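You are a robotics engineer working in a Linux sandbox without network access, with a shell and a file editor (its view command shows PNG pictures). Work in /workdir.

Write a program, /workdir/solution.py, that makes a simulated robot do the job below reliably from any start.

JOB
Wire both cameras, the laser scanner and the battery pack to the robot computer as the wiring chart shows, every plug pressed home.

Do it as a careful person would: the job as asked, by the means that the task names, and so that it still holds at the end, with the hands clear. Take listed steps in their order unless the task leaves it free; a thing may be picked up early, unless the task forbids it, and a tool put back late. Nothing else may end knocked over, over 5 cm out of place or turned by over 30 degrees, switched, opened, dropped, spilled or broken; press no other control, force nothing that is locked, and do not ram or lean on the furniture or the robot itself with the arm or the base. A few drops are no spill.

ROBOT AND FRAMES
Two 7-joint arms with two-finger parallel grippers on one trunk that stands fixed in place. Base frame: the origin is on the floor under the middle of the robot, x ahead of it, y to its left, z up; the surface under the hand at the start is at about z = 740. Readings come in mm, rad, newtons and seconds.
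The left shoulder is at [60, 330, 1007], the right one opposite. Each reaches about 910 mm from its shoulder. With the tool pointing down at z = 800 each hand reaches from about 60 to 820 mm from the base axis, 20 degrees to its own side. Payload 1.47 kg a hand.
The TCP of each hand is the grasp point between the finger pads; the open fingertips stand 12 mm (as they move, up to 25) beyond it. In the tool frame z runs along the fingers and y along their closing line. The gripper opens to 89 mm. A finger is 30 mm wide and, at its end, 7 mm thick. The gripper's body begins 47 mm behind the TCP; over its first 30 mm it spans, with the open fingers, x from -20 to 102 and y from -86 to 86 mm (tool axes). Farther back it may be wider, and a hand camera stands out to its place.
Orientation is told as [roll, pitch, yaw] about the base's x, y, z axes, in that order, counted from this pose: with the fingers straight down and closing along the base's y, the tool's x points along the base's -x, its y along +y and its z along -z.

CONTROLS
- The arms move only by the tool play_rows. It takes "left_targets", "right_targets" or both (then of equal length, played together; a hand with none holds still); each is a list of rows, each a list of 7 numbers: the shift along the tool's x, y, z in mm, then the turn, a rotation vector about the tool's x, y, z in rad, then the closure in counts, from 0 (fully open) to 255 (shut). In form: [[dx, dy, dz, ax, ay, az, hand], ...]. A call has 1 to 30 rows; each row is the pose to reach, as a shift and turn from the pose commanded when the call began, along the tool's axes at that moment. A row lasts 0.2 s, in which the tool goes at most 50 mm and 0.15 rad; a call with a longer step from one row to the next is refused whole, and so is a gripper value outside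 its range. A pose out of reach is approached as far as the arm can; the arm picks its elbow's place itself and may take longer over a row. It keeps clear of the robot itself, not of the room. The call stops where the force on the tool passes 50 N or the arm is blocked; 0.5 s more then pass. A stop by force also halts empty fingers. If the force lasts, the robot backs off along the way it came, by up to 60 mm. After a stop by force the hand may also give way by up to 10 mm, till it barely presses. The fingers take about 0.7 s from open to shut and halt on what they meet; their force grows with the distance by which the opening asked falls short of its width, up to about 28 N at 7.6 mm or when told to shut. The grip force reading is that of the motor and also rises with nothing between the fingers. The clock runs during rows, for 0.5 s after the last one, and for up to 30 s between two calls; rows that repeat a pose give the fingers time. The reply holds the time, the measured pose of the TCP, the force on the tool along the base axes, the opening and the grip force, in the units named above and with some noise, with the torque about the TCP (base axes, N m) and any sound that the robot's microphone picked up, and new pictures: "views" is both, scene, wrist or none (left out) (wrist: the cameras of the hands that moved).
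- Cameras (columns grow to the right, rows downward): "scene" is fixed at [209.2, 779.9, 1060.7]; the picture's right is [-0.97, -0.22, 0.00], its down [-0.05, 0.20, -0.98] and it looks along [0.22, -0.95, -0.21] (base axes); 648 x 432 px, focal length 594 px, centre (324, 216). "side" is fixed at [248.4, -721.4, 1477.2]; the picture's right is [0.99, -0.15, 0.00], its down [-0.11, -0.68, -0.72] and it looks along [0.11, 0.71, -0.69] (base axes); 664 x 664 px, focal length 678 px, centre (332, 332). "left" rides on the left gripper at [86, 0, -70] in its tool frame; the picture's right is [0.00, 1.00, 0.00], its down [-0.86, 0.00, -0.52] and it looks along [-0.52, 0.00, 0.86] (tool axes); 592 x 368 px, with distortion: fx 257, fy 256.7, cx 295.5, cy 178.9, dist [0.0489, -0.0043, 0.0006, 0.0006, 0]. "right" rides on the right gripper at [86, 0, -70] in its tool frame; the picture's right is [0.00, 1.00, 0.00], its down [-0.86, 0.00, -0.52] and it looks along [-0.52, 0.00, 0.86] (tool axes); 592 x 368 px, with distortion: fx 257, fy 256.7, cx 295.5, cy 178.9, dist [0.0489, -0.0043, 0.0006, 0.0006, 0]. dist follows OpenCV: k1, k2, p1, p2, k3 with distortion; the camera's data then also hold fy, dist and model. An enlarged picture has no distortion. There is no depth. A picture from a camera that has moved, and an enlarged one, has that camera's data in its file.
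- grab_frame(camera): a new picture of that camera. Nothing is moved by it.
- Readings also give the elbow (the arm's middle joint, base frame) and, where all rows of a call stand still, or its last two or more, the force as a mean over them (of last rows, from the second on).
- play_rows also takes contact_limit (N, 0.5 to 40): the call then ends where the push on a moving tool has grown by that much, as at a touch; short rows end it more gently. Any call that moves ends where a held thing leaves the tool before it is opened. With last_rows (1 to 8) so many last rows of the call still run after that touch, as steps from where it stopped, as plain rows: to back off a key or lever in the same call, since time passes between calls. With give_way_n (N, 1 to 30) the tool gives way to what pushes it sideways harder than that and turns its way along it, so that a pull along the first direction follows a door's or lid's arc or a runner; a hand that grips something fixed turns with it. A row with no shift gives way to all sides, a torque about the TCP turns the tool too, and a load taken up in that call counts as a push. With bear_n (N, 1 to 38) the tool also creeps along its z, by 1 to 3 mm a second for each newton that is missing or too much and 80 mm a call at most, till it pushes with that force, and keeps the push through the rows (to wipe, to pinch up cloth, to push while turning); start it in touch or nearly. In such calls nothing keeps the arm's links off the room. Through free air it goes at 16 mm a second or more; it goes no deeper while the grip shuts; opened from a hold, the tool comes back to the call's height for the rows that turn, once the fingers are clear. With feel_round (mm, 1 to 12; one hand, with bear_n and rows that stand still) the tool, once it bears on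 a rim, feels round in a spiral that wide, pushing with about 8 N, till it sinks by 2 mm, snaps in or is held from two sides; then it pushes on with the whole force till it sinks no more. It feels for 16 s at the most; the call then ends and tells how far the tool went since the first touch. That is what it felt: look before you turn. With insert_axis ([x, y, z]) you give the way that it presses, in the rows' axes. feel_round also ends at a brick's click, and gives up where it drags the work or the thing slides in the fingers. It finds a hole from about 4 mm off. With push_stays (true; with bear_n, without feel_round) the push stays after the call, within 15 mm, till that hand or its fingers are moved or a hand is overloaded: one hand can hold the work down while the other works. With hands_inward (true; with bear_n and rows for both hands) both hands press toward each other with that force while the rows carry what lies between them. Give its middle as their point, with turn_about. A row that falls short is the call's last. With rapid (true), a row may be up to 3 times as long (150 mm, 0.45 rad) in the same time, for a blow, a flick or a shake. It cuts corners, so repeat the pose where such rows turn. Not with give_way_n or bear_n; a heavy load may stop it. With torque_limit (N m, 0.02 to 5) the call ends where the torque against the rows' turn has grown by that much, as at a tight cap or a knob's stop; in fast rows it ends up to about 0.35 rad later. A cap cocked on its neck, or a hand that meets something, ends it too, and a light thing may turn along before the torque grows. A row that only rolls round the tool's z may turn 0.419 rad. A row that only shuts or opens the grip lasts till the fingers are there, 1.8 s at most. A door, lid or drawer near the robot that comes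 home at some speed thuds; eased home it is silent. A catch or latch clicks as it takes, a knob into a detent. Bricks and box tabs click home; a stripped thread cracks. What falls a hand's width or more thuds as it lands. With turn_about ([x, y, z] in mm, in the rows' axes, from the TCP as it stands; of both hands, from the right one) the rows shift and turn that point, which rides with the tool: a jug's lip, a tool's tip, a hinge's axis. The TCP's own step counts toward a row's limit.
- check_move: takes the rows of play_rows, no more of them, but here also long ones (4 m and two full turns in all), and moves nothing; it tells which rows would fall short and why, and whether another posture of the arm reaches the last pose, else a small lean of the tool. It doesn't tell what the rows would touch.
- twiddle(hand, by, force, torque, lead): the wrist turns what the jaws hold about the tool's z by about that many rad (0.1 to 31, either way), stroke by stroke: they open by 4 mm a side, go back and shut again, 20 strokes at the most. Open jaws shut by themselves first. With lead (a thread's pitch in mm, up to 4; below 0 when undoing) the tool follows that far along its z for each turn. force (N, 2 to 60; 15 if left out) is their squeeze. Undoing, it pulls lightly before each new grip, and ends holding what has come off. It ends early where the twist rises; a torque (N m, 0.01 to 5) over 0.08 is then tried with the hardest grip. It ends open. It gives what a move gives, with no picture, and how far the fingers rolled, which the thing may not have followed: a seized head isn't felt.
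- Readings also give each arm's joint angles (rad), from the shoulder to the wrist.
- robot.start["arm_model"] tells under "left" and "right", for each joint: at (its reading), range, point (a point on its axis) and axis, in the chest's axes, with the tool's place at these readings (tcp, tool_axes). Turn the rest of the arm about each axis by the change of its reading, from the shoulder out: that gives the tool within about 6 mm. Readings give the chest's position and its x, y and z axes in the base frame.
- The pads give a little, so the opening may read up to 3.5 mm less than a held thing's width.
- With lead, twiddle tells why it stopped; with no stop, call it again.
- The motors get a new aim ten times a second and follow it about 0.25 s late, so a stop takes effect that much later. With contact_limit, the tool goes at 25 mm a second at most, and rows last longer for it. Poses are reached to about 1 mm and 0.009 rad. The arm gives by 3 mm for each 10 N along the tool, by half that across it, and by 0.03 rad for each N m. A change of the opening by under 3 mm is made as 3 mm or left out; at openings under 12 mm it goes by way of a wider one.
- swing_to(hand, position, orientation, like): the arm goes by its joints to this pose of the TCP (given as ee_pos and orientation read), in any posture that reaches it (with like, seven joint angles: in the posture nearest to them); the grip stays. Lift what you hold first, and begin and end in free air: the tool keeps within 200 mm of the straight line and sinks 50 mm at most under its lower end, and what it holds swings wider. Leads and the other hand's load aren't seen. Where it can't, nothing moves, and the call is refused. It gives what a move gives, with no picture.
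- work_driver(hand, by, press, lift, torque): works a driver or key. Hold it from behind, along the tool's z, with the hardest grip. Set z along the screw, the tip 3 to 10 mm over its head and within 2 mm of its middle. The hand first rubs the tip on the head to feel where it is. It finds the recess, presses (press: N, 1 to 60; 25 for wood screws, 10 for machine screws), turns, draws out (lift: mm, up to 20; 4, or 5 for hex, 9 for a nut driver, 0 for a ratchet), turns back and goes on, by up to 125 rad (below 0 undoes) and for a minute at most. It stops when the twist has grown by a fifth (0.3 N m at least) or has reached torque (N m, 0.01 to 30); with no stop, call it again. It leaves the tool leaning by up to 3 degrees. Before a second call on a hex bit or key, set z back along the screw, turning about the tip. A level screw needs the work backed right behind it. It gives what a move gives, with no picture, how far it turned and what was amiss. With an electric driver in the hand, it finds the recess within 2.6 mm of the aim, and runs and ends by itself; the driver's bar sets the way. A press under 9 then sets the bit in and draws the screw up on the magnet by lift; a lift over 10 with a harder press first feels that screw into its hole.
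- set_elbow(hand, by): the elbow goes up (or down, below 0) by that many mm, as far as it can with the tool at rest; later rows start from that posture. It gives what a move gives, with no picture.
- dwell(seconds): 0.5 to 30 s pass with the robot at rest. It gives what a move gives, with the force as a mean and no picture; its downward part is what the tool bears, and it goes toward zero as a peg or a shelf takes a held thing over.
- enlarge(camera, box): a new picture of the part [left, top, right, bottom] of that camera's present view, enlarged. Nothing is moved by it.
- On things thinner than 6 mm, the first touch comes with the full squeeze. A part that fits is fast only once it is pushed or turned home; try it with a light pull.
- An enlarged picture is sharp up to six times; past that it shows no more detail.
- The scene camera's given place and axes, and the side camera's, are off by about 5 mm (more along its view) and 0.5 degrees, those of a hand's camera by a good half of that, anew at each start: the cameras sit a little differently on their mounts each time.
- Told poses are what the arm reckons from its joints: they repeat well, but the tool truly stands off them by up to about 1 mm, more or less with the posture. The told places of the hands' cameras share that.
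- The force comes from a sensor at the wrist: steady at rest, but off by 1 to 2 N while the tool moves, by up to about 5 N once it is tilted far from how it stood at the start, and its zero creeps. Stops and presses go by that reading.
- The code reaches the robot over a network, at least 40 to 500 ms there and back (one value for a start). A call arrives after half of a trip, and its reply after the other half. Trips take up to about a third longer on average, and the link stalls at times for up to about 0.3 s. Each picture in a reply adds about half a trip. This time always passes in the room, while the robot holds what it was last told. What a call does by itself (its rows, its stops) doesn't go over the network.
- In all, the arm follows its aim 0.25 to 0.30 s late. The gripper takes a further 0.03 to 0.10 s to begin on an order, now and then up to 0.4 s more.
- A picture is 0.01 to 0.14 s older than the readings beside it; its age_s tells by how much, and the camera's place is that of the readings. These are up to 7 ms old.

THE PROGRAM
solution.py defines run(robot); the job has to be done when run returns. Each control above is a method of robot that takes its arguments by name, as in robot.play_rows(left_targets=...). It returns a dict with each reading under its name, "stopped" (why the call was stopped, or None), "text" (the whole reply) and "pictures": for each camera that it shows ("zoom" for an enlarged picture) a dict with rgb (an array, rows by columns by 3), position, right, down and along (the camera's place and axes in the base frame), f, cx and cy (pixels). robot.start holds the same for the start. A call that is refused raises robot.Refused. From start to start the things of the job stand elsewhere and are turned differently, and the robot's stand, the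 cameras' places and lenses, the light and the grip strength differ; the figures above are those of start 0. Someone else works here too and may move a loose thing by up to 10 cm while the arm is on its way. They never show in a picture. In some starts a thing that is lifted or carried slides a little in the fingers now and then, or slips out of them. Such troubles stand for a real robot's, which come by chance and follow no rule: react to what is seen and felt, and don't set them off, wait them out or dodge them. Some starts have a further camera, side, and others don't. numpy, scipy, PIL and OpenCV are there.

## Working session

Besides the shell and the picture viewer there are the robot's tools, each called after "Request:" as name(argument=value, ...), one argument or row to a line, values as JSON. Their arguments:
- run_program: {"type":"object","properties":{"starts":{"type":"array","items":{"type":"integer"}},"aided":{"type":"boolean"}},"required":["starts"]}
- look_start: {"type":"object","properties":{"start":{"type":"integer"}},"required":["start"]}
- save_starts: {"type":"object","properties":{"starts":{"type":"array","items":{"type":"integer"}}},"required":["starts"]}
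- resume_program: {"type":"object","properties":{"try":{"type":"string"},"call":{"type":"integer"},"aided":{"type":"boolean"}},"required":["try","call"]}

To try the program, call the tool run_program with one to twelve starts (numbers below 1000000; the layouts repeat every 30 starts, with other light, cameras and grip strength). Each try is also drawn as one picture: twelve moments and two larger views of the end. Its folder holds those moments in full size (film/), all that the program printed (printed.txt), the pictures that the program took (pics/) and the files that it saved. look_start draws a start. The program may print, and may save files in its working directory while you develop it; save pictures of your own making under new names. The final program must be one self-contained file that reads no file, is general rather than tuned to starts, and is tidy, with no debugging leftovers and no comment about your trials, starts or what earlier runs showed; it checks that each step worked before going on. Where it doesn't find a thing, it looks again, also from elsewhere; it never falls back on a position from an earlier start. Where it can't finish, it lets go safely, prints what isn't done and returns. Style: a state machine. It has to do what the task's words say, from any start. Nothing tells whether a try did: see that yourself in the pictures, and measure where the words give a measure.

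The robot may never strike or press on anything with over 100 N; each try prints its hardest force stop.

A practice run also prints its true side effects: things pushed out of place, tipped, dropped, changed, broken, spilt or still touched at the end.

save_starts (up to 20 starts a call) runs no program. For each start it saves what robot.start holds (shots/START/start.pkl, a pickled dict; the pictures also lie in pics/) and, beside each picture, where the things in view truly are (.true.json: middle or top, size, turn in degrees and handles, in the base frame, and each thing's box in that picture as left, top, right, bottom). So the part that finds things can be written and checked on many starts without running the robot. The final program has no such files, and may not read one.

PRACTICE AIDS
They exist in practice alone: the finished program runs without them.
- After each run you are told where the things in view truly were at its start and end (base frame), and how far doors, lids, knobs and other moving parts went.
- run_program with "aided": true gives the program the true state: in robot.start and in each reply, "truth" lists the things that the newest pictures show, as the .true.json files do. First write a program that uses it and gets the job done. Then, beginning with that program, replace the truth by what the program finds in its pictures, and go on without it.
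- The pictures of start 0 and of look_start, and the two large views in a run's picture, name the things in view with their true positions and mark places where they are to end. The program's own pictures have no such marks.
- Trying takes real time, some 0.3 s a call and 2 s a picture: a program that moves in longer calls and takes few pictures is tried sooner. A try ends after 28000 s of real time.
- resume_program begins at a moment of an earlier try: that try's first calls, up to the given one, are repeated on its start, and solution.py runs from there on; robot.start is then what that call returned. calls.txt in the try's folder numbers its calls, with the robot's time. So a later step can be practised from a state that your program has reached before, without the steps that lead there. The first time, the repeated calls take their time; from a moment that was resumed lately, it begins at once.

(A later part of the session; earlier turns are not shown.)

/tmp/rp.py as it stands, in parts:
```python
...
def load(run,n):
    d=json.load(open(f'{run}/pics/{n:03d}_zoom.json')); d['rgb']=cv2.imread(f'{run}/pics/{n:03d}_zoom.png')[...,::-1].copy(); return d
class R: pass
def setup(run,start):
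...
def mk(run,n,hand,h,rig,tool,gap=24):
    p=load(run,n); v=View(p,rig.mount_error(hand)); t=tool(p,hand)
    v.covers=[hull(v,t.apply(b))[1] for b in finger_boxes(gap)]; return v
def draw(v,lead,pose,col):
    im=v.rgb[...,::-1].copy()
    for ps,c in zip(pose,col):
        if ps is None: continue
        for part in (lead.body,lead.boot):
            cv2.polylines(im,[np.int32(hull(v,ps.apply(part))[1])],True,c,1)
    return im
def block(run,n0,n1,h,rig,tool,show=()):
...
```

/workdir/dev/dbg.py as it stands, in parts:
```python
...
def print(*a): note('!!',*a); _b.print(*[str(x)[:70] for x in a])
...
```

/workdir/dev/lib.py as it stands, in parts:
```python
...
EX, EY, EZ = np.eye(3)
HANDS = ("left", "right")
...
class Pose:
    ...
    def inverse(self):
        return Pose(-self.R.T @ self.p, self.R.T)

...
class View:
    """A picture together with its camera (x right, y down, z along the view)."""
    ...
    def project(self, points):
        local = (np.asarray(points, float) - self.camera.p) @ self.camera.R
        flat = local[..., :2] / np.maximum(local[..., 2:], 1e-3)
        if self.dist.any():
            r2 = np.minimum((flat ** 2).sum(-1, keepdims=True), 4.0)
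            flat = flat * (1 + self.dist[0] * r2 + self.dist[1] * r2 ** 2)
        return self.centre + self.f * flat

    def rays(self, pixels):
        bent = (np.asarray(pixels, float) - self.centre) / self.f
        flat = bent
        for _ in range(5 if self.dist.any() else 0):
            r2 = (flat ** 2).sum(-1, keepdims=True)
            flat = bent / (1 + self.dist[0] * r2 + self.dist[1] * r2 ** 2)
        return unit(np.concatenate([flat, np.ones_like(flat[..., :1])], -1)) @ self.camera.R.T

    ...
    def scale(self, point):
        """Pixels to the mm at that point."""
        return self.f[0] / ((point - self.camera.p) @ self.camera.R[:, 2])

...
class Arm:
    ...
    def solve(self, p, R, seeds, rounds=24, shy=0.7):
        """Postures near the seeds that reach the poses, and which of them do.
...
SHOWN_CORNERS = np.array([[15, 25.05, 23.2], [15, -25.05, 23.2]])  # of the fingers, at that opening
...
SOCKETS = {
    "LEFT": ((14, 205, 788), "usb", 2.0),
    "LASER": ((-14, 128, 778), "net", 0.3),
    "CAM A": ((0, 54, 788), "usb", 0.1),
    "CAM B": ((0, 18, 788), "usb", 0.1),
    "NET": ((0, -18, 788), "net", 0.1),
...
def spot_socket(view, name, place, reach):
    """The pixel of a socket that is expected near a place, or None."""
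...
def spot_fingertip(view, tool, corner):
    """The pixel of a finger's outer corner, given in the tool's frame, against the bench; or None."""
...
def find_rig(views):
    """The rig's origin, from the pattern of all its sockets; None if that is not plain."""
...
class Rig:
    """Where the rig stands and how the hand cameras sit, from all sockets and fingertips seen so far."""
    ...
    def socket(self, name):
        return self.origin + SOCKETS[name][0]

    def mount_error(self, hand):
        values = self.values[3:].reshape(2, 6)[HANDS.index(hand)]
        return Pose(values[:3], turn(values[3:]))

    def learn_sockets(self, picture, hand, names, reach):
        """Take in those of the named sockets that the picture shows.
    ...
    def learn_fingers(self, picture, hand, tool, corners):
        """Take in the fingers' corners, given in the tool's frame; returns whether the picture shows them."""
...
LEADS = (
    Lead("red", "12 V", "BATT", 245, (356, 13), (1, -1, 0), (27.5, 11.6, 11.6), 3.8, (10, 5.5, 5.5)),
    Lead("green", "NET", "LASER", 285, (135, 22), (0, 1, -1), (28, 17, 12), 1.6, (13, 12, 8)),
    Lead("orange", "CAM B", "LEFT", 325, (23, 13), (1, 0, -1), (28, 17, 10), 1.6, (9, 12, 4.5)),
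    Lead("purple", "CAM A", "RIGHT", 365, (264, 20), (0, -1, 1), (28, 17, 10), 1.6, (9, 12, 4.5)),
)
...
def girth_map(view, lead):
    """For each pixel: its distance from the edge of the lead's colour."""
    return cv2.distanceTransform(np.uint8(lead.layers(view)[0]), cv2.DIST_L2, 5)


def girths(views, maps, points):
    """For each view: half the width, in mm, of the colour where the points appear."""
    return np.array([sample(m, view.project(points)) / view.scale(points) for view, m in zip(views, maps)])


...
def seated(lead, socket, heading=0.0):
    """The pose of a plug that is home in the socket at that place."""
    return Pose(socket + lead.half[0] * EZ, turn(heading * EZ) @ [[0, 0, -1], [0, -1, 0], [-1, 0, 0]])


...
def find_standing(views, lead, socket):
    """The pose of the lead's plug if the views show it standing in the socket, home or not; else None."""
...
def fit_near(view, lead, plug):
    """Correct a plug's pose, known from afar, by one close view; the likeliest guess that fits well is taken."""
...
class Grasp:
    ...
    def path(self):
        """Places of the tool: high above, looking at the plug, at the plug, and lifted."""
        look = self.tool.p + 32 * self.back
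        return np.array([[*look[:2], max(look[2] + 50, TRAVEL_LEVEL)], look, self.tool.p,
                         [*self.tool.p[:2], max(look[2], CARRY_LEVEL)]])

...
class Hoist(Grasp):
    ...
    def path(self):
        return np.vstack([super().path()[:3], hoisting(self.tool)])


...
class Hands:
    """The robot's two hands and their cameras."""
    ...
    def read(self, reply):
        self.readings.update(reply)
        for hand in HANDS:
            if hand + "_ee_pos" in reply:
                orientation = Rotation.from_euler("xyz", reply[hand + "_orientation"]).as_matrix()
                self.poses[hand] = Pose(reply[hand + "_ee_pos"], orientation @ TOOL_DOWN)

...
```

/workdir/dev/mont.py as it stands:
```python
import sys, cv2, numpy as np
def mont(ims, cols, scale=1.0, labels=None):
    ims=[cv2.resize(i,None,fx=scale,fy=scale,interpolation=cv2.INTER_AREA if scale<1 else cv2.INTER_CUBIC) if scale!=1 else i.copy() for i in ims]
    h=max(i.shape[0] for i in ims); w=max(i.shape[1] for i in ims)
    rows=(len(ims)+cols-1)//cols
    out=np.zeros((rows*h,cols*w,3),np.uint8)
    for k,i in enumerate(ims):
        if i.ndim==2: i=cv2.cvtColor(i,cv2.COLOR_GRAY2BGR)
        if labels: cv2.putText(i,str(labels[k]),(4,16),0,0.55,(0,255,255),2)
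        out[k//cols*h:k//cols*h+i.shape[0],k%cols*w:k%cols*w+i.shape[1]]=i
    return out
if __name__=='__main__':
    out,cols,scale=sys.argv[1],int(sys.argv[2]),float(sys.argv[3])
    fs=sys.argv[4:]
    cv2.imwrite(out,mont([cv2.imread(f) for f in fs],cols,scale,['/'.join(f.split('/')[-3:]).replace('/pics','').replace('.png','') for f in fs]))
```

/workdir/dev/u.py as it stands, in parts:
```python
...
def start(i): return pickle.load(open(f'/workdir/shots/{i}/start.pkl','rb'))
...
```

```bash
cd /workdir && cat > /tmp/rp1.py <<'E'
exec(open('/tmp/rp.py').read())
run='/workdir/runs/047_start235'
h,rig,ns,tool=setup(run,235)
print(rig.origin,np.round(rig.values,3))
# runs of consecutive pictures
blocks=[];cur=[ns[0]]
for n in ns[1:]:
    if n==cur[-1]+1: cur.append(n)
    else: blocks.append(cur); cur=[n]
blocks.append(cur)
ims=[]
for b in blocks:
    if len(b)>=12:
        print('block',b[0],b[-1]); ims+=block(run,b[0],b[-1],h,rig,tool,('LEFT','RIGHT') if b[0]<510 else ())
cv2.imwrite('/tmp/m.png',mont(ims,4,0.62))
E
timeout 200 python /tmp/rp1.py
```

```text
[ 4.76651837e+02  7.22282895e+01 -1.64400270e-01] [ 4.100e-02 -2.307e+00 -1.640e-01 -3.250e-01 -1.871e+00 -3.378e+00
 -7.000e-03 -2.000e-03 -2.000e-03  2.744e+00 -1.243e+00 -5.910e-01
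  0.000e+00 -6.000e-03 -4.000e-03]
block 444 461
446 12 V [-1.06  0.69  1.65] [0.82 0.82] axis [ 0.004  0.005 -1.   ] nose [-1.   0.8 -8.4] True
448 BATT [-1.35  1.28  1.53] [0.94 0.88] axis [ 0.026 -0.008 -1.   ] nose [-0.7  1.1 -8.5] True
450 LASER [-0.91  0.17  1.4 ] [0.97 0.98] axis [ 0.003 -0.004 -1.   ] nose [ -0.8   0.1 -11.6] True
452 NET [-1.19  0.97  1.41] [0.95 0.92] axis [ 0.014  0.001 -1.   ] nose [ -0.8   1.  -11.6] True
454 LEFT [-1.56 -0.31  1.55] [0.96 0.98] axis [ 0.037 -0.001 -0.999] nose [-0.7 -0.3 -7.4] True
456 CAM B [-1.23  0.47  1.52] [0.9  0.91] axis [ 0.008 -0.    -1.   ] nose [-1.   0.5 -7.5] True
458 CAM A [-1.38  0.34  1.46] [0.93 0.95] axis [ 0.023 -0.    -1.   ] nose [-0.9  0.3 -7.5] True
460 RIGHT [-1.62  0.89  1.1 ] [0.95 0.97] axis [ 0.055 -0.002 -0.998] nose [-0.4  0.8 -7.9] True
block 465 482
467 12 V [-0.6   0.77  1.47] [0.76 0.8 ] axis [ 0.002  0.006 -1.   ] nose [-0.5  0.9 -8.5] True
469 BATT [-0.92  1.3   1.06] [0.93 0.85] axis [ 0.028 -0.011 -1.   ] nose [-0.3  1.  -8.9] True
471 LASER [-0.46  0.35  1.3 ] [0.98 0.99] axis [ 0.003 -0.005 -1.   ] nose [ -0.4   0.2 -11.7] True
473 NET [-0.83  1.07  1.28] [0.94 0.92] axis [ 0.013  0.    -1.   ] nose [ -0.5   1.1 -11.7] True
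475 LEFT [-1.17 -0.13  1.52] [0.97 0.8 ] axis [ 0.038  0.002 -0.999] nose [-0.3 -0.1 -7.5] True
477 CAM B [-0.77  0.6   1.35] [0.88 0.85] axis [ 0.009 -0.001 -1.   ] nose [-0.6  0.6 -7.6] True
479 CAM A [-0.94  0.5   1.32] [0.94 0.93] axis [ 0.02  -0.001 -1.   ] nose [-0.5  0.5 -7.7] True
481 RIGHT [-1.36  0.9   0.96] [0.83 0.84] axis [ 0.053  0.01  -0.999] nose [-0.1  1.1 -8. ] True
block 486 503
488 12 V [-0.16  0.4   1.68] [0.81 0.77] axis [-0.003  0.009 -1.   ] nose [-0.2  0.6 -8.3] True
490 BATT [-0.46  0.85  1.29] [0.93 0.88] axis [ 0.03 -0.01 -1.  ] nose [ 0.2  0.6 -8.7] True
492 LASER [0.11 0.34 1.23] [0.97 0.98] axis [ 0.003 -0.005 -1.   ] nose [  0.2   0.2 -11.8] True
494 NET [-0.28  0.81  1.34] [0.93 0.88] axis [ 0.011  0.002 -1.   ] nose [  0.    0.9 -11.7] True
496 LEFT [-0.58 -0.01  1.41] [0.98 0.98] axis [ 0.039  0.005 -0.999] nose [ 0.3  0.1 -7.6] True
498 CAM B [-0.26  0.34  1.41] [0.85 0.83] axis [ 0.007 -0.001 -1.   ] nose [-0.1  0.3 -7.6] True
500 CAM A [-0.35  0.27  1.29] [0.91 0.89] axis [ 0.019  0.    -1.   ] nose [ 0.1  0.3 -7.7] True
502 RIGHT [-0.86  0.45  1.09] [0.97 0.76] axis [ 0.058 -0.001 -0.998] nose [ 0.5  0.4 -7.9] True
block 613 626
615 12 V [-0.98  0.59  2.13] [0.85 0.8 ] axis [ 0.002  0.002 -1.   ] nose [-0.9  0.6 -7.9] True
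617 BATT [-1.2   1.47  1.67] [0.93 0.89] axis [ 0.018 -0.017 -1.   ] nose [-0.8  1.1 -8.3] True
619 LASER [-0.74 -0.04  1.5 ] [0.95 0.98] axis [ 0.004  0.003 -1.   ] nose [ -0.6   0.1 -11.5] True
621 NET [-0.75  0.8   1.65] [0.85 0.95] axis [-0.006  0.007 -1.   ] nose [ -0.9   1.  -11.3] True
623 CAM A [-1.97  0.36  1.7 ] [0.95 0.95] axis [ 0.061 -0.003 -0.998] nose [-0.6  0.3 -7.3] True
625 RIGHT [-0.93  3.55  2.1 ] [0.98 0.96] axis [ 0.013 -0.129 -0.992] nose [-0.6  0.6 -6.7] True
block 630 643
632 12 V [-0.54  0.73  1.72] [0.76 0.8 ] axis [ 0.002  0.006 -1.   ] nose [-0.5  0.9 -8.3] True
634 BATT [-0.63  1.51  1.27] [0.92 0.86] axis [ 0.021 -0.02  -1.   ] nose [-0.1  1.  -8.7] True
636 LASER [-0.37  0.25  1.44] [0.99 0.99] axis [ 0.004  0.002 -1.   ] nose [ -0.3   0.3 -11.6] True
638 NET [-0.25  0.95  1.43] [0.82 0.93] axis [-0.009  0.005 -1.   ] nose [ -0.5   1.1 -11.6] True
640 CAM A [-1.51  0.64  1.61] [0.95 0.79] axis [ 0.06  -0.005 -0.998] nose [-0.1  0.5 -7.3] True
642 RIGHT [-0.56  3.4   1.94] [0.83 0.75] axis [ 0.022 -0.132 -0.991] nose [-0.1  0.4 -6.9] True
block 647 660
649 12 V [-0.05  0.23  1.84] [0.77 0.8 ] axis [-0.001 -0.    -1.   ] nose [-0.1  0.2 -8.2] True
651 BATT [-0.2   1.06  1.2 ] [0.92 0.86] axis [ 0.021 -0.018 -1.   ] nose [ 0.3  0.6 -8.8] True
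653 LASER [0.27 0.26 1.14] [0.96 0.98] axis [ 0.003  0.004 -1.   ] nose [  0.4   0.4 -11.9] True
655 NET [0.32 0.72 1.25] [0.81 0.9 ] axis [-0.012  0.007 -1.   ] nose [ -0.    0.9 -11.7] True
657 CAM A [-0.96  0.4   1.41] [0.9 0.9] axis [ 0.062 -0.006 -0.998] nose [ 0.5  0.3 -7.5] True
659 RIGHT [-0.11  3.07  1.85] [0.97 0.98] axis [ 0.019 -0.133 -0.991] nose [ 0.3  0.  -6.9] True
block 831 846
833 12 V [-1.11  0.47  2.01] [0.81 0.82] axis [ 0.005  0.004 -1.   ] nose [-1.   0.6 -8. ] True
835 BATT [-1.23  1.23  1.83] [0.94 0.87] axis [ 0.016 -0.018 -1.   ] nose [-0.8  0.8 -8.2] True
837 LASER [-0.91 -0.13  1.55] [0.97 0.98] axis [ 0.003 -0.001 -1.   ] nose [ -0.8  -0.2 -11.4] True
839 NET [-1.38  0.52  1.86] [0.95 0.94] axis [ 0.019  0.007 -1.   ] nose [ -0.9   0.7 -11.1] True
841 LEFT [-1.07 -1.31  1.92] [0.97 0.82] axis [ 0.011  0.057 -0.998] nose [-0.8  0.  -7. ] True
843 CAM A [-1.84  0.26  1.88] [0.77 0.95] axis [ 0.047 -0.01  -0.999] nose [-0.8  0.  -7.1] True
845 RIGHT [-0.79  2.79  2.01] [0.98 0.97] axis [ 0.004 -0.106 -0.994] nose [-0.7  0.4 -6.9] True
block 850 865
852 12 V [-0.61  0.53  1.78] [0.78 0.78] axis [ 0.003  0.007 -1.   ] nose [-0.5  0.7 -8.2] True
854 BATT [-0.79  1.26  1.55] [0.92 0.86] axis [ 0.019 -0.021 -1.   ] nose [-0.3  0.8 -8.4] True
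856 LASER [-0.35  0.07  1.47] [0.98 0.99] axis [ 0.004 -0.002 -1.   ] nose [ -0.2   0.  -11.5] True
858 NET [-0.88  0.6   1.65] [0.94 0.92] axis [ 0.017  0.008 -1.   ] nose [ -0.4   0.8 -11.3] True
860 LEFT [-0.56 -1.15  1.94] [0.98 0.83] axis [ 0.009  0.061 -0.998] nose [-0.4  0.2 -7. ] True
862 CAM A [-1.33  0.42  1.74] [0.77 0.92] axis [ 0.046 -0.01  -0.999] nose [-0.3  0.2 -7.2] True
864 RIGHT [-0.56  2.78  1.95] [0.81 0.76] axis [ 0.012 -0.107 -0.994] nose [-0.3  0.3 -6.9] True
block 869 884
871 12 V [-0.01  0.26  1.35] [0.76 0.79] axis [ 0.001  0.005 -1.   ] nose [ 0.   0.4 -8.7] True
873 BATT [-0.14  0.93  1.04] [0.91 0.86] axis [ 0.021 -0.019 -1.   ] nose [ 0.4  0.5 -9. ] True
875 LASER [0.17 0.21 0.93] [0.96 0.98] axis [ 0.003 -0.001 -1.   ] nose [  0.3   0.2 -12.1] True
877 NET [-0.27  0.49  1.25] [0.91 0.9 ] axis [ 0.016  0.01  -1.   ] nose [  0.2   0.8 -11.7] True
879 LEFT [ 0.15 -0.78  1.35] [0.98 0.94] axis [ 0.01   0.061 -0.998] nose [ 0.4  0.6 -7.6] True
881 CAM A [-0.69  0.39  1.28] [0.74 0.89] axis [ 0.042 -0.006 -0.999] nose [ 0.3  0.2 -7.7] True
883 RIGHT [0.17 2.41 1.4 ] [0.97 0.98] axis [ 0.008 -0.108 -0.994] nose [ 0.4 -0.1 -7.5] True
block 1234 1249
1236 12 V [-1.09  0.72  1.88] [0.87 0.77] axis [ 0.002  0.007 -1.   ] nose [-1.   0.9 -8.1] True
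1238 BATT [-1.22  1.43  1.74] [0.93 0.88] axis [ 0.017 -0.017 -1.   ] nose [-0.8  1.  -8.3] True
1240 LASER [-0.89  0.11  1.66] [0.79 0.98] axis [ 0.006  0.001 -1.   ] nose [ -0.7   0.1 -11.3] True
1242 NET [-1.31  0.65  1.84] [0.96 0.93] axis [ 0.017  0.011 -1.   ] nose [ -0.9   1.  -11.2] True
1244 LEFT [-1.07 -1.23  2.16] [0.97 0.8 ] axis [ 0.008  0.061 -0.998] nose [-0.9  0.2 -6.8] True
1246 CAM A [-1.79  0.56  1.97] [0.95 0.93] axis [ 0.043 -0.011 -0.999] nose [-0.8  0.3 -7. ] True
1248 RIGHT [-0.67  2.92  1.8 ] [0.98 0.98] axis [ 0.003 -0.105 -0.994] nose [-0.6  0.5 -7.1] True
block 1253 1268
1255 12 V [-0.6   0.84  1.51] [0.78 0.78] axis [ 0.002  0.009 -1.   ] nose [-0.5  1.  -8.5] True
1257 BATT [-0.77  1.47  1.25] [0.9  0.86] axis [ 0.019 -0.021 -1.   ] nose [-0.3  1.  -8.7] True
1259 LASER [-0.43  0.5   1.34] [0.85 0.99] axis [ 0.003 -0.003 -1.   ] nose [ -0.3   0.4 -11.7] True
1261 NET [-0.88  0.83  1.47] [0.94 0.92] axis [ 0.014  0.01  -1.   ] nose [ -0.5   1.1 -11.5] True
1263 LEFT [-0.55 -0.79  1.8 ] [0.98 0.54] axis [ 0.005  0.063 -0.998] nose [-0.4  0.7 -7.2] True
1265 CAM A [-1.31  0.81  1.66] [0.96 0.91] axis [ 0.04  -0.013 -0.999] nose [-0.4  0.5 -7.3] True
1267 RIGHT [-0.41  2.86  1.47] [0.8  0.77] axis [ 0.011 -0.107 -0.994] nose [-0.1  0.4 -7.4] True
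block 1272 1287
1274 12 V [-0.3   0.36  1.67] [0.77 0.8 ] axis [ 0.     0.005 -1.   ] nose [-0.3  0.5 -8.3] True
1276 BATT [-0.45  1.08  1.41] [0.91 0.87] axis [ 0.021 -0.02  -1.   ] nose [ 0.   0.6 -8.6] True
1278 LASER [-0.03  0.35  1.26] [0.78 0.99] axis [ 0.003 -0.005 -1.   ] nose [  0.1   0.2 -11.7] True
1280 NET [-0.51  0.53  1.59] [0.91 0.9 ] axis [ 0.013  0.012 -1.   ] nose [ -0.2   0.8 -11.4] True
1282 LEFT [-0.1  -0.83  1.68] [0.98 0.91] axis [ 0.006  0.062 -0.998] nose [ 0.   0.6 -7.3] True
1284 CAM A [-0.89  0.52  1.64] [0.92 0.89] axis [ 0.038 -0.01  -0.999] nose [-0.   0.3 -7.3] True
1286 RIGHT [-0.12  2.54  1.7 ] [0.97 0.97] axis [ 0.008 -0.108 -0.994] nose [ 0.1  0.1 -7.2] True
```

```bash
cd /workdir && cat > /tmp/rp2.py <<'E'
exec(open('/tmp/rp.py').read())
run='/workdir/runs/047_start235'
h,rig,ns,tool=setup(run,235)
lead=LEADS[2]; ims=[]
for n0,nl in ((444,454),(465,475),(486,496),(1234,1244),(1253,1263),(1272,1282)):
    vs=[mk(run,n0+i,hand,h,rig,tool) for i,hand in enumerate(HANDS)]
    s=rig.socket('LEFT'); column=s+np.arange(10,25)[:,None]*EZ
    cs=[mk(run,nl+i,hand,h,rig,tool) for i,hand in enumerate(HANDS)]
    print(n0,'girths',np.round(girths(vs,[girth_map(v,lead) for v in vs],column).max(1),1),'f',[c.f[0] for c in cs],'centre off',[np.round(c.project(s+20*EZ)-c.size/2) for c in cs],[np.round(c.project(s)-c.size/2) for c in cs],'empty',[spot_socket(c,'LEFT',s,5) for c in cs])
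    if n0 in (444,1234): ims+=[v.rgb[...,::-1] for v in vs+cs]
cv2.imwrite('/tmp/m.png',mont(ims,4,0.62))
E
timeout 200 python /tmp/rp2.py
```

```text
444 girths [8.9 8.3] f [np.float64(1573.8), np.float64(1551.7)] centre off [array([-4.,  0.]), array([-1., 15.])] [array([ 24., -56.]), array([-54., -15.])] empty [None, None]
465 girths [9.  8.1] f [np.float64(1440.1), np.float64(1551.7)] centre off [array([-6.,  6.]), array([ 2., 16.])] [array([ 21., -44.]), array([-53.,  -3.])] empty [None, None]
486 girths [8.9 8.1] f [np.float64(1551.7), np.float64(1576.0)] centre off [array([0., 0.]), array([ 4., 16.])] [array([ 33., -40.]), array([-40.,  -1.])] empty [None, None]
1234 girths [8.4 8.8] f [np.float64(1578.1), np.float64(1578.1)] centre off [array([-7.,  1.]), array([-0., 18.])] [array([ 19., -66.]), array([-54., -12.])] empty [None, None]
1253 girths [8.7 9. ] f [np.float64(1438.4), np.float64(1551.7)] centre off [array([-10.,   5.]), array([ 3., 15.])] [array([ 17., -44.]), array([-52.,  -3.])] empty [None, None]
1272 girths [8.6 7.4] f [np.float64(1562.2), np.float64(1549.7)] centre off [array([-3.,  1.]), array([ 2., 15.])] [array([ 31., -40.]), array([-41.,  -2.])] empty [None, None]
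```

View /tmp/m.png

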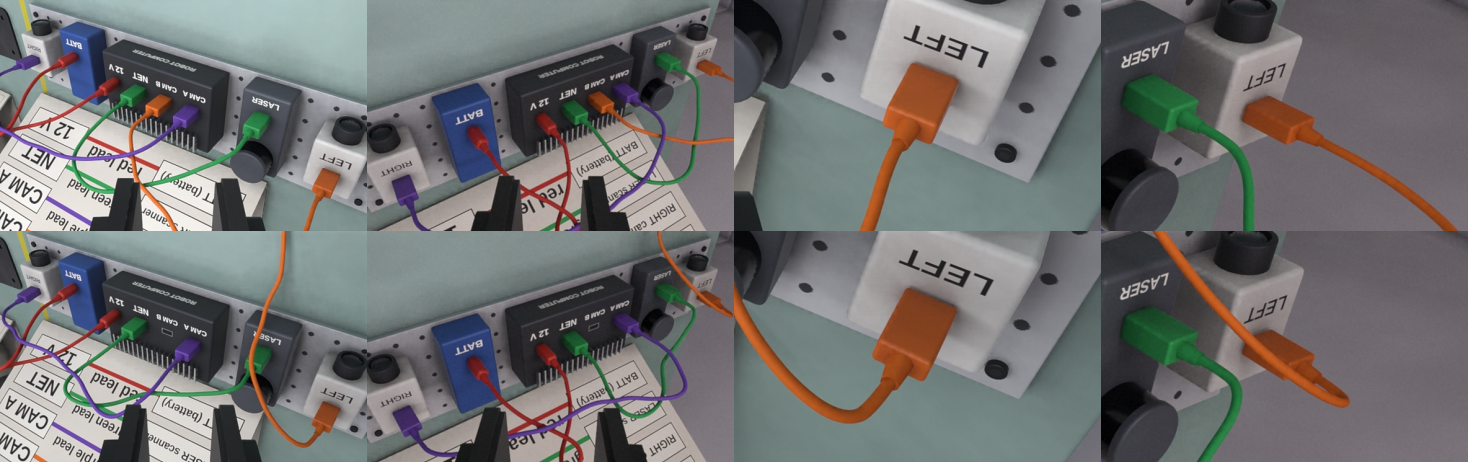

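```bash
cd /workdir && cat >> /tmp/rp.py <<'E'
def later_sightings(run,ns,h,rig,upto,verbose=True):
    done=getattr(rig,'done',40)
    for n in ns:
        if not done<n<=upto or (n+1 in ns and n-1 in ns): continue
        p=load(run,n); told=View(p)
        name=min(SOCKETS,key=lambda s:np.linalg.norm(told.project(rig.socket(s))-told.size/2))
        s=rig.socket(name); off=np.linalg.norm(told.project(s)-told.size/2)/abs(told.scale(s)); d=np.linalg.norm(told.camera.p-s)
        if off>5 or d>230: continue
        res={}
        for hand in HANDS:
            v=View(p,rig.mount_error(hand)); px=spot_socket(v,name,s,9)
            if px is not None: res[hand]=np.linalg.norm(px-v.project(s))/v.scale(s)
        if not res:
            if verbose: print(n,name,'not seen',round(off,1))
            continue
        hand=min(res,key=res.get); rig.learn_sockets(p,hand,[name],9)
        if verbose: print(n,name,'off %.1f d %.0f'%(off,d),{k:round(x,2) for k,x in res.items()},np.round(rig.values[[0,1,2,3,4,5,9,10,11]],2),np.round(1e3*rig.values[[6,7,8,12,13,14]],1))
    rig.done=upto
E
cat > /tmp/rp3.py <<'E'
exec(open('/tmp/rp.py').read())
run='/workdir/runs/047_start235'
h,rig,ns,tool=setup(run,235)
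later_sightings(run,ns,h,rig,440)
for a,b in ((444,461),(465,482),(486,503)):
    print('block'); block(run,a,b,h,rig,tool)
E
timeout 200 python /tmp/rp3.py; grep -n "SHOW" src/d_hand.py
```

```text
63 12 V off 2.2 d 181 {'left': np.float64(1.6), 'right': np.float64(1.9)} [ 0.06 -2.23 -0.3  -0.36 -1.86 -3.35  2.75 -1.23 -0.56] [-7.  -2.1 -2.1  0.5 -6.2 -4. ]
107 BATT off 2.2 d 185 {'left': np.float64(1.53), 'right': np.float64(1.73)} [ 0.11 -2.14 -0.5  -0.41 -1.84 -3.3   2.77 -1.22 -0.53] [-6.9 -1.6 -2.6  0.6 -6.3 -4.1]
153 LASER off 0.8 d 148 {'left': np.float64(1.8), 'right': np.float64(0.8)} [ 0.18 -2.02 -0.76 -0.5  -1.83 -3.26  2.78 -1.21 -0.49] [-6.8 -1.1 -3.1  0.7 -6.5 -4.4]
199 NET off 1.3 d 137 {'left': np.float64(0.54), 'right': np.float64(2.06)} [ 0.2  -2.08 -0.84 -0.48 -1.83 -3.23  2.81 -1.2  -0.47] [-6.8 -1.  -2.7  0.7 -6.7 -4.2]
247 CAM B off 2.3 d 186 {'left': np.float64(1.31), 'right': np.float64(1.86)} [ 0.19 -2.   -0.88 -0.5  -1.81 -3.2   2.8  -1.19 -0.47] [-6.7 -0.9 -3.2  0.7 -6.7 -4.3]
328 LEFT off 0.4 d 131 {'left': np.float64(2.18), 'right': np.float64(0.46)} [ 0.17 -1.95 -0.81 -0.5  -1.81 -3.2   2.76 -1.2  -0.5 ] [-6.7 -1.  -3.4  0.7 -6.5 -4.7]
373 RIGHT off 1.5 d 160 {'left': np.float64(2.41), 'right': np.float64(0.48)} [ 0.15 -1.96 -0.72 -0.48 -1.81 -3.21  2.75 -1.22 -0.53] [-6.7 -1.1 -3.4  0.7 -6.4 -4.7]
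416 CAM A off 2.0 d 186 {'left': np.float64(1.08), 'right': np.float64(2.02)} [ 0.11 -1.9  -0.74 -0.49 -1.79 -3.15  2.74 -1.2  -0.52] [-6.6 -1.1 -3.9  0.8 -6.3 -4.8]
block
446 12 V [-0.9   0.37  1.86] [0.81 0.82] axis [ 0.003  0.004 -1.   ] nose [-0.8  0.5 -8.1] True
448 BATT [-1.06  0.89  1.74] [0.94 0.87] axis [ 0.025 -0.01  -1.   ] nose [-0.5  0.7 -8.3] True
450 LASER [-1.04 -0.18  1.58] [0.97 0.98] axis [ 0.003 -0.005 -1.   ] nose [ -1.   -0.3 -11.4] True
452 NET [-1.1   0.65  1.63] [0.95 0.92] axis [ 0.013 -0.    -1.   ] nose [ -0.7   0.6 -11.4] True
454 LEFT [-1.74 -0.6   1.64] [0.96 0.98] axis [ 0.037 -0.002 -0.999] nose [-0.9 -0.6 -7.3] True
456 CAM B [-1.19  0.15  1.73] [0.9 0.9] axis [ 0.007 -0.001 -1.   ] nose [-1.   0.1 -7.3] True
458 CAM A [-1.39  0.02  1.66] [0.93 0.94] axis [ 0.022 -0.002 -1.   ] nose [-0.9 -0.  -7.3] True
460 RIGHT [-1.11  0.4   1.22] [0.95 0.97] axis [ 0.053 -0.003 -0.999] nose [ 0.1  0.3 -7.7] True
block
467 12 V [-0.53  0.44  1.74] [0.76 0.8 ] axis [ 0.001  0.003 -1.   ] nose [-0.5  0.5 -8.3] True
469 BATT [-0.74  0.94  1.31] [0.93 0.84] axis [ 0.026 -0.012 -1.   ] nose [-0.1  0.6 -8.7] True
471 LASER [-0.65 -0.04  1.55] [0.98 0.99] axis [ 0.003 -0.007 -1.   ] nose [ -0.6  -0.2 -11.5] True
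473 NET [-0.81  0.75  1.55] [0.93 0.91] axis [ 0.012 -0.001 -1.   ] nose [ -0.5   0.7 -11.5] True
475 LEFT [-1.43 -0.48  1.7 ] [0.98 0.8 ] axis [ 0.038  0.001 -0.999] nose [-0.6 -0.4 -7.3] True
477 CAM B [-0.81  0.27  1.63] [0.88 0.85] axis [ 0.008 -0.002 -1.   ] nose [-0.6  0.2 -7.4] True
479 CAM A [-1.03  0.15  1.59] [0.94 0.92] axis [ 0.02  -0.003 -1.   ] nose [-0.6  0.1 -7.4] True
481 RIGHT [-0.99  0.48  1.11] [0.83 0.86] axis [ 0.052  0.009 -0.999] nose [ 0.2  0.7 -7.9] True
block
488 12 V [-0.08  0.13  1.85] [0.8  0.77] axis [-0.003  0.006 -1.   ] nose [-0.2  0.3 -8.2] True
490 BATT [-0.27  0.55  1.45] [0.92 0.87] axis [ 0.029 -0.012 -1.   ] nose [ 0.4  0.3 -8.5] True
492 LASER [-0.07  0.01  1.36] [0.96 0.98] axis [ 0.003 -0.007 -1.   ] nose [ -0.   -0.2 -11.6] True
494 NET [-0.26  0.53  1.51] [0.92 0.87] axis [ 0.01   0.001 -1.   ] nose [  0.    0.5 -11.5] True
496 LEFT [-0.83 -0.3   1.48] [0.98 0.98] axis [ 0.039  0.004 -0.999] nose [ 0.1 -0.2 -7.5] True
498 CAM B [-0.28  0.06  1.57] [0.84 0.82] axis [ 0.007 -0.003 -1.   ] nose [-0.1 -0.  -7.4] True
500 CAM A [-0.43 -0.01  1.44] [0.91 0.89] axis [ 0.018 -0.001 -1.   ] nose [-0.  -0.  -7.6] True
502 RIGHT [-0.5   0.12  1.18] [0.97 0.76] axis [ 0.056 -0.002 -0.998] nose [ 0.8  0.1 -7.8] True
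6:SHOW_GAP = 36.0
7:SHOWN_CORNERS = np.array([[15, 25.05, 23.2], [15, -25.05, 23.2]])  # of the fingers, at that opening
```

```bash
cd /workdir && cat > /tmp/rp4.py <<'E'
exec(open('/tmp/rp.py').read())
run='/workdir/runs/047_start235'
h,rig,ns,tool=setup(run,235)
later_sightings(run,ns,h,rig,440,False)
lead=LEADS[2]; s=rig.socket('LEFT'); ims=[]
# in-run socket estimate from the centres of the zoom boxes
for n0 in (444,465,486):
    A=np.zeros((3,3));b=np.zeros(3)
    for n in range(n0+2,n0+18):
        v=View(load(run,n)); name=min(SOCKETS,key=lambda q:np.linalg.norm(v.project(rig.socket(q)+20*EZ)-v.size/2))
        r=v.rays(v.size/2-0.5); P=np.eye(3)-np.outer(r,r); A+=P; b+=P@(v.camera.p-SOCKETS[name][0]-20*EZ)
    print('origin by boxes',np.linalg.solve(A,b),'offline',rig.origin)
vs=[mk(run,513+i,hand,h,rig,tool) for i,hand in enumerate(HANDS)]
plug=find_standing(vs,lead,s); print('standing',plug and plug.p-seated(lead,s).p)
ims+=[draw(v,lead,[seated(lead,s),plug],[(0,255,0),(255,255,0)]) for v in vs]
for n in (522,538,552):
    for hand in HANDS:
        v=mk(run,n,hand,h,rig,tool,18); p,sh=fit_near(v,lead,plug); print(n,hand,sh,np.round(p.p-seated(lead,s).p,1))
        ims.append(draw(v,lead,[plug,p],[(0,255,0),(255,255,0)]))
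cv2.imwrite('/tmp/m.png',mont(ims,4,0.62))
E
timeout 200 python /tmp/rp4.py; grep -h "not home" runs/04[2-7]_start*/printed.txt | sort | uniq -c; grep -l "not home" runs/04[2-7]_start*/printed.txt
```

```text
origin by boxes [4.74329947e+02 7.27994332e+01 5.72457263e-02] offline [476.71667555  72.63735604  -0.73526094]
origin by boxes [4.74077630e+02 7.26564970e+01 1.11673463e-02] offline [476.71667555  72.63735604  -0.73526094]
origin by boxes [4.73982054e+02 7.25552998e+01 2.12491592e-01] offline [476.71667555  72.63735604  -0.73526094]
standing [-1.8084914  -0.19351716 -0.6092677 ]
522 left [0.78011148] [-1.5 -0.2  0.1]
522 right [0.56859534] [-0.4  0.3  1.7]
538 left [0.80252696] [-1.4 -0.3 -0.1]
538 right [0.52688025] [-0.4  0.4  1.4]
552 left [0.78750746] [-1.6 -0.2 -0.2]
552 right [0.55202605] [-0.6  0.3  1.4]
      2 inspect: the plug in 12 V is not home
      2 inspect: the plug in BATT is not home
      1 inspect: the plug in CAM B is not home
      1 inspect: the plug in LASER is not home
      2 inspect: the plug in LEFT is not home
      1 inspect: the plug in NET is not home
      2 inspect: the plug in RIGHT is not home
runs/043_start171/printed.txt
runs/044_start182/printed.txt
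runs/045_start174/printed.txt
runs/047_start231/printed.txt
runs/047_start233/printed.txt
runs/047_start235/printed.txt
```

View /tmp/m.png

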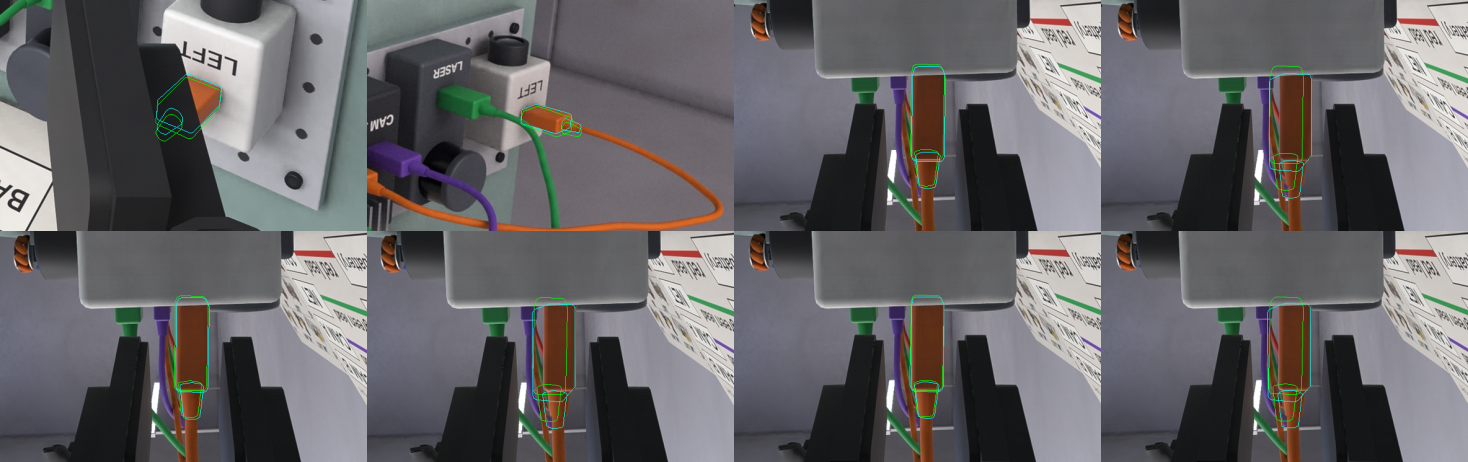

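```bash
cd /workdir && head -36 runs/047_start235/calls.txt | awk '{printf "%s:%s:%s ", $1,$2,$4}'; echo; cat > /tmp/rp5.py <<'E'
exec(open('/tmp/rp.py').read())
run='/workdir/runs/047_start235'
r=R(); r.start=pickle.load(open('/workdir/shots/235/start.pkl','rb'))
h=Hands(r); rig=Rig(find_rig(h.lenses.values())); print(rig.origin)
def tool(p,hand): return View(p).camera*h.mounts[hand].inverse()
ims=[]
for n,hand,kind in ((6,'left','s'),(8,'right','s'),(15,'left','f'),(17,'left','p'),(28,'right','f'),(29,'right','p')):
    p=load(run,n); im=p['rgb'][...,::-1].copy(); k=len(rig.sightings)
    if kind=='f':
        v=View(p,rig.mount_error(hand)); px=[spot_fingertip(v,tool(p,hand),c) for c in SHOWN_CORNERS]; print(px)
        for q in px:
            if q is not None: cv2.circle(im,tuple(np.int32(q)),4,(0,255,255),1)
        res=rig.learn_fingers(p,hand,tool(p,hand),SHOWN_CORNERS)
    else: res=list(rig.learn_sockets(p,hand,list(SOCKETS) if kind=='s' else [l.port for l in LEADS],15 if kind=='s' else 9))
    print(n,np.round(View(p).camera.p),res,np.round(rig.origin,2),np.round(rig.values[[3,4,5,9,10,11]],2),np.round(1e3*rig.values[[6,7,8,12,13,14]],1)); ims.append(im)
for n in (63,107,153,199,247,328,373,416,246,327): 
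    if os.path.exists(f'{run}/pics/{n:03d}_zoom.png'): ims.append(load(run,n)['rgb'][...,::-1])
cv2.imwrite('/tmp/m.png',mont(ims,4,0.6))
print([int(os.path.basename(f)[:3]) for f in sorted(glob.glob(run+'/pics/[0-4]??_zoom.png'))][:170])
E
timeout 200 python /tmp/rp5.py
```

```text
1:2.2:play_rows 2:3.7:swing_to 3:4.9:play_rows 4:6.5:swing_to 5:6.7:enlarge 6:7.9:dwell 7:8.0:enlarge 8:10.6:swing_to 9:12.1:swing_to 10:14.4:swing_to 11:15.9:swing_to 12:17.0:dwell 13:17.1:enlarge 14:17.3:enlarge 15:19.0:swing_to 16:20.6:swing_to 17:22.2:swing_to 18:23.8:swing_to 19:25.6:swing_to 20:27.2:swing_to 21:28.9:swing_to 22:30.0:dwell 23:30.1:enlarge 24:30.3:enlarge 25:32.1:swing_to 26:33.8:swing_to 27:35.4:swing_to 28:35.5:enlarge 29:36.7:dwell 30:36.8:enlarge 31:37.0:enlarge 32:37.2:enlarge 33:37.4:enlarge 34:37.5:enlarge 35:42.9:play_rows 36:44.7:swing_to 
[476.61127012  74.53502087   0.        ]
6 [ 248.  415. 1128.] ['LASER', 'CAM A', 'CAM B', 'NET', '12 V', 'BATT', 'RIGHT'] [ 4.7638e+02  7.1830e+01 -2.3000e-01] [-0.37  0.16 -2.13  0.    0.    0.  ] [-2.8 -3.1 -3.   0.   0.   0. ]
8 [ 248. -266. 1131.] ['LEFT', 'LASER', 'CAM A', 'CAM B', 'NET', '12 V', 'BATT'] [ 4.7669e+02  7.1560e+01 -1.9000e-01] [-0.51  0.27 -1.88 -0.03 -0.19  0.84] [-3.1 -3.3 -2.8  2.  -1.6 -2.3]
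[array([494.63432609, 196.41796394]), array([107.20993925, 194.21098719])]
15 [408.  42. 959.] True [ 4.7482e+02  7.2100e+01 -2.3000e-01] [-0.31 -1.35 -3.26  0.11 -1.03  1.03] [-2.8 -2.8 -3.7  4.  -1.  -1.5]
17 [408.  42. 959.] ['12 V', 'NET', 'CAM B', 'CAM A'] [ 4.765e+02  7.243e+01 -4.100e-01] [-0.42 -1.78 -3.21  0.29 -0.39  1.61] [-6.6 -1.7 -2.4  2.4 -1.2 -2.2]
[array([479.40402069, 193.70835903]), array([ 81.8041736 , 191.31344205])]
28 [407.  51. 959.] True [ 4.7639e+02  7.2470e+01 -4.0000e-02] [-0.36 -1.78 -3.25  2.71 -1.17 -0.75] [-6.6 -2.3 -2.5  1.3 -5.5 -2.7]
29 [407.  51. 959.] ['12 V', 'NET', 'CAM B', 'CAM A'] [ 4.7665e+02  7.2230e+01 -1.6000e-01] [-0.32 -1.87 -3.38  2.74 -1.24 -0.59] [-7.1 -2.3 -1.7  0.4 -6.1 -3.9]
[6, 8, 15, 17, 28, 29, 34, 36, 37, 38, 39, 40, 48, 54, 63, 65, 87, 89, 90, 91, 98, 104, 107, 109, 128, 130, 131, 132, 133, 135, 143, 149, 153, 156, 177, 179, 180, 181, 182, 183, 189, 195, 199, 201, 222, 223, 224, 225, 226, 228, 234, 240, 247, 249, 267, 269, 270, 271, 280, 281, 282, 283, 304, 306, 307, 308, 318, 323, 328, 330, 350, 352, 353, 354, 355, 356, 363, 369, 373, 375, 393, 395, 396, 397, 407, 412, 416, 418, 444, 445, 446, 447, 448, 449, 450, 451, 452, 453, 454, 455, 456, 457, 458, 459, 460, 461, 465, 466, 467, 468, 469, 470, 471, 472, 473, 474, 475, 476, 477, 478, 479, 480, 481, 482, 486, 487, 488, 489, 490, 491, 492, 493, 494, 495, 496, 497, 498, 499]
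```

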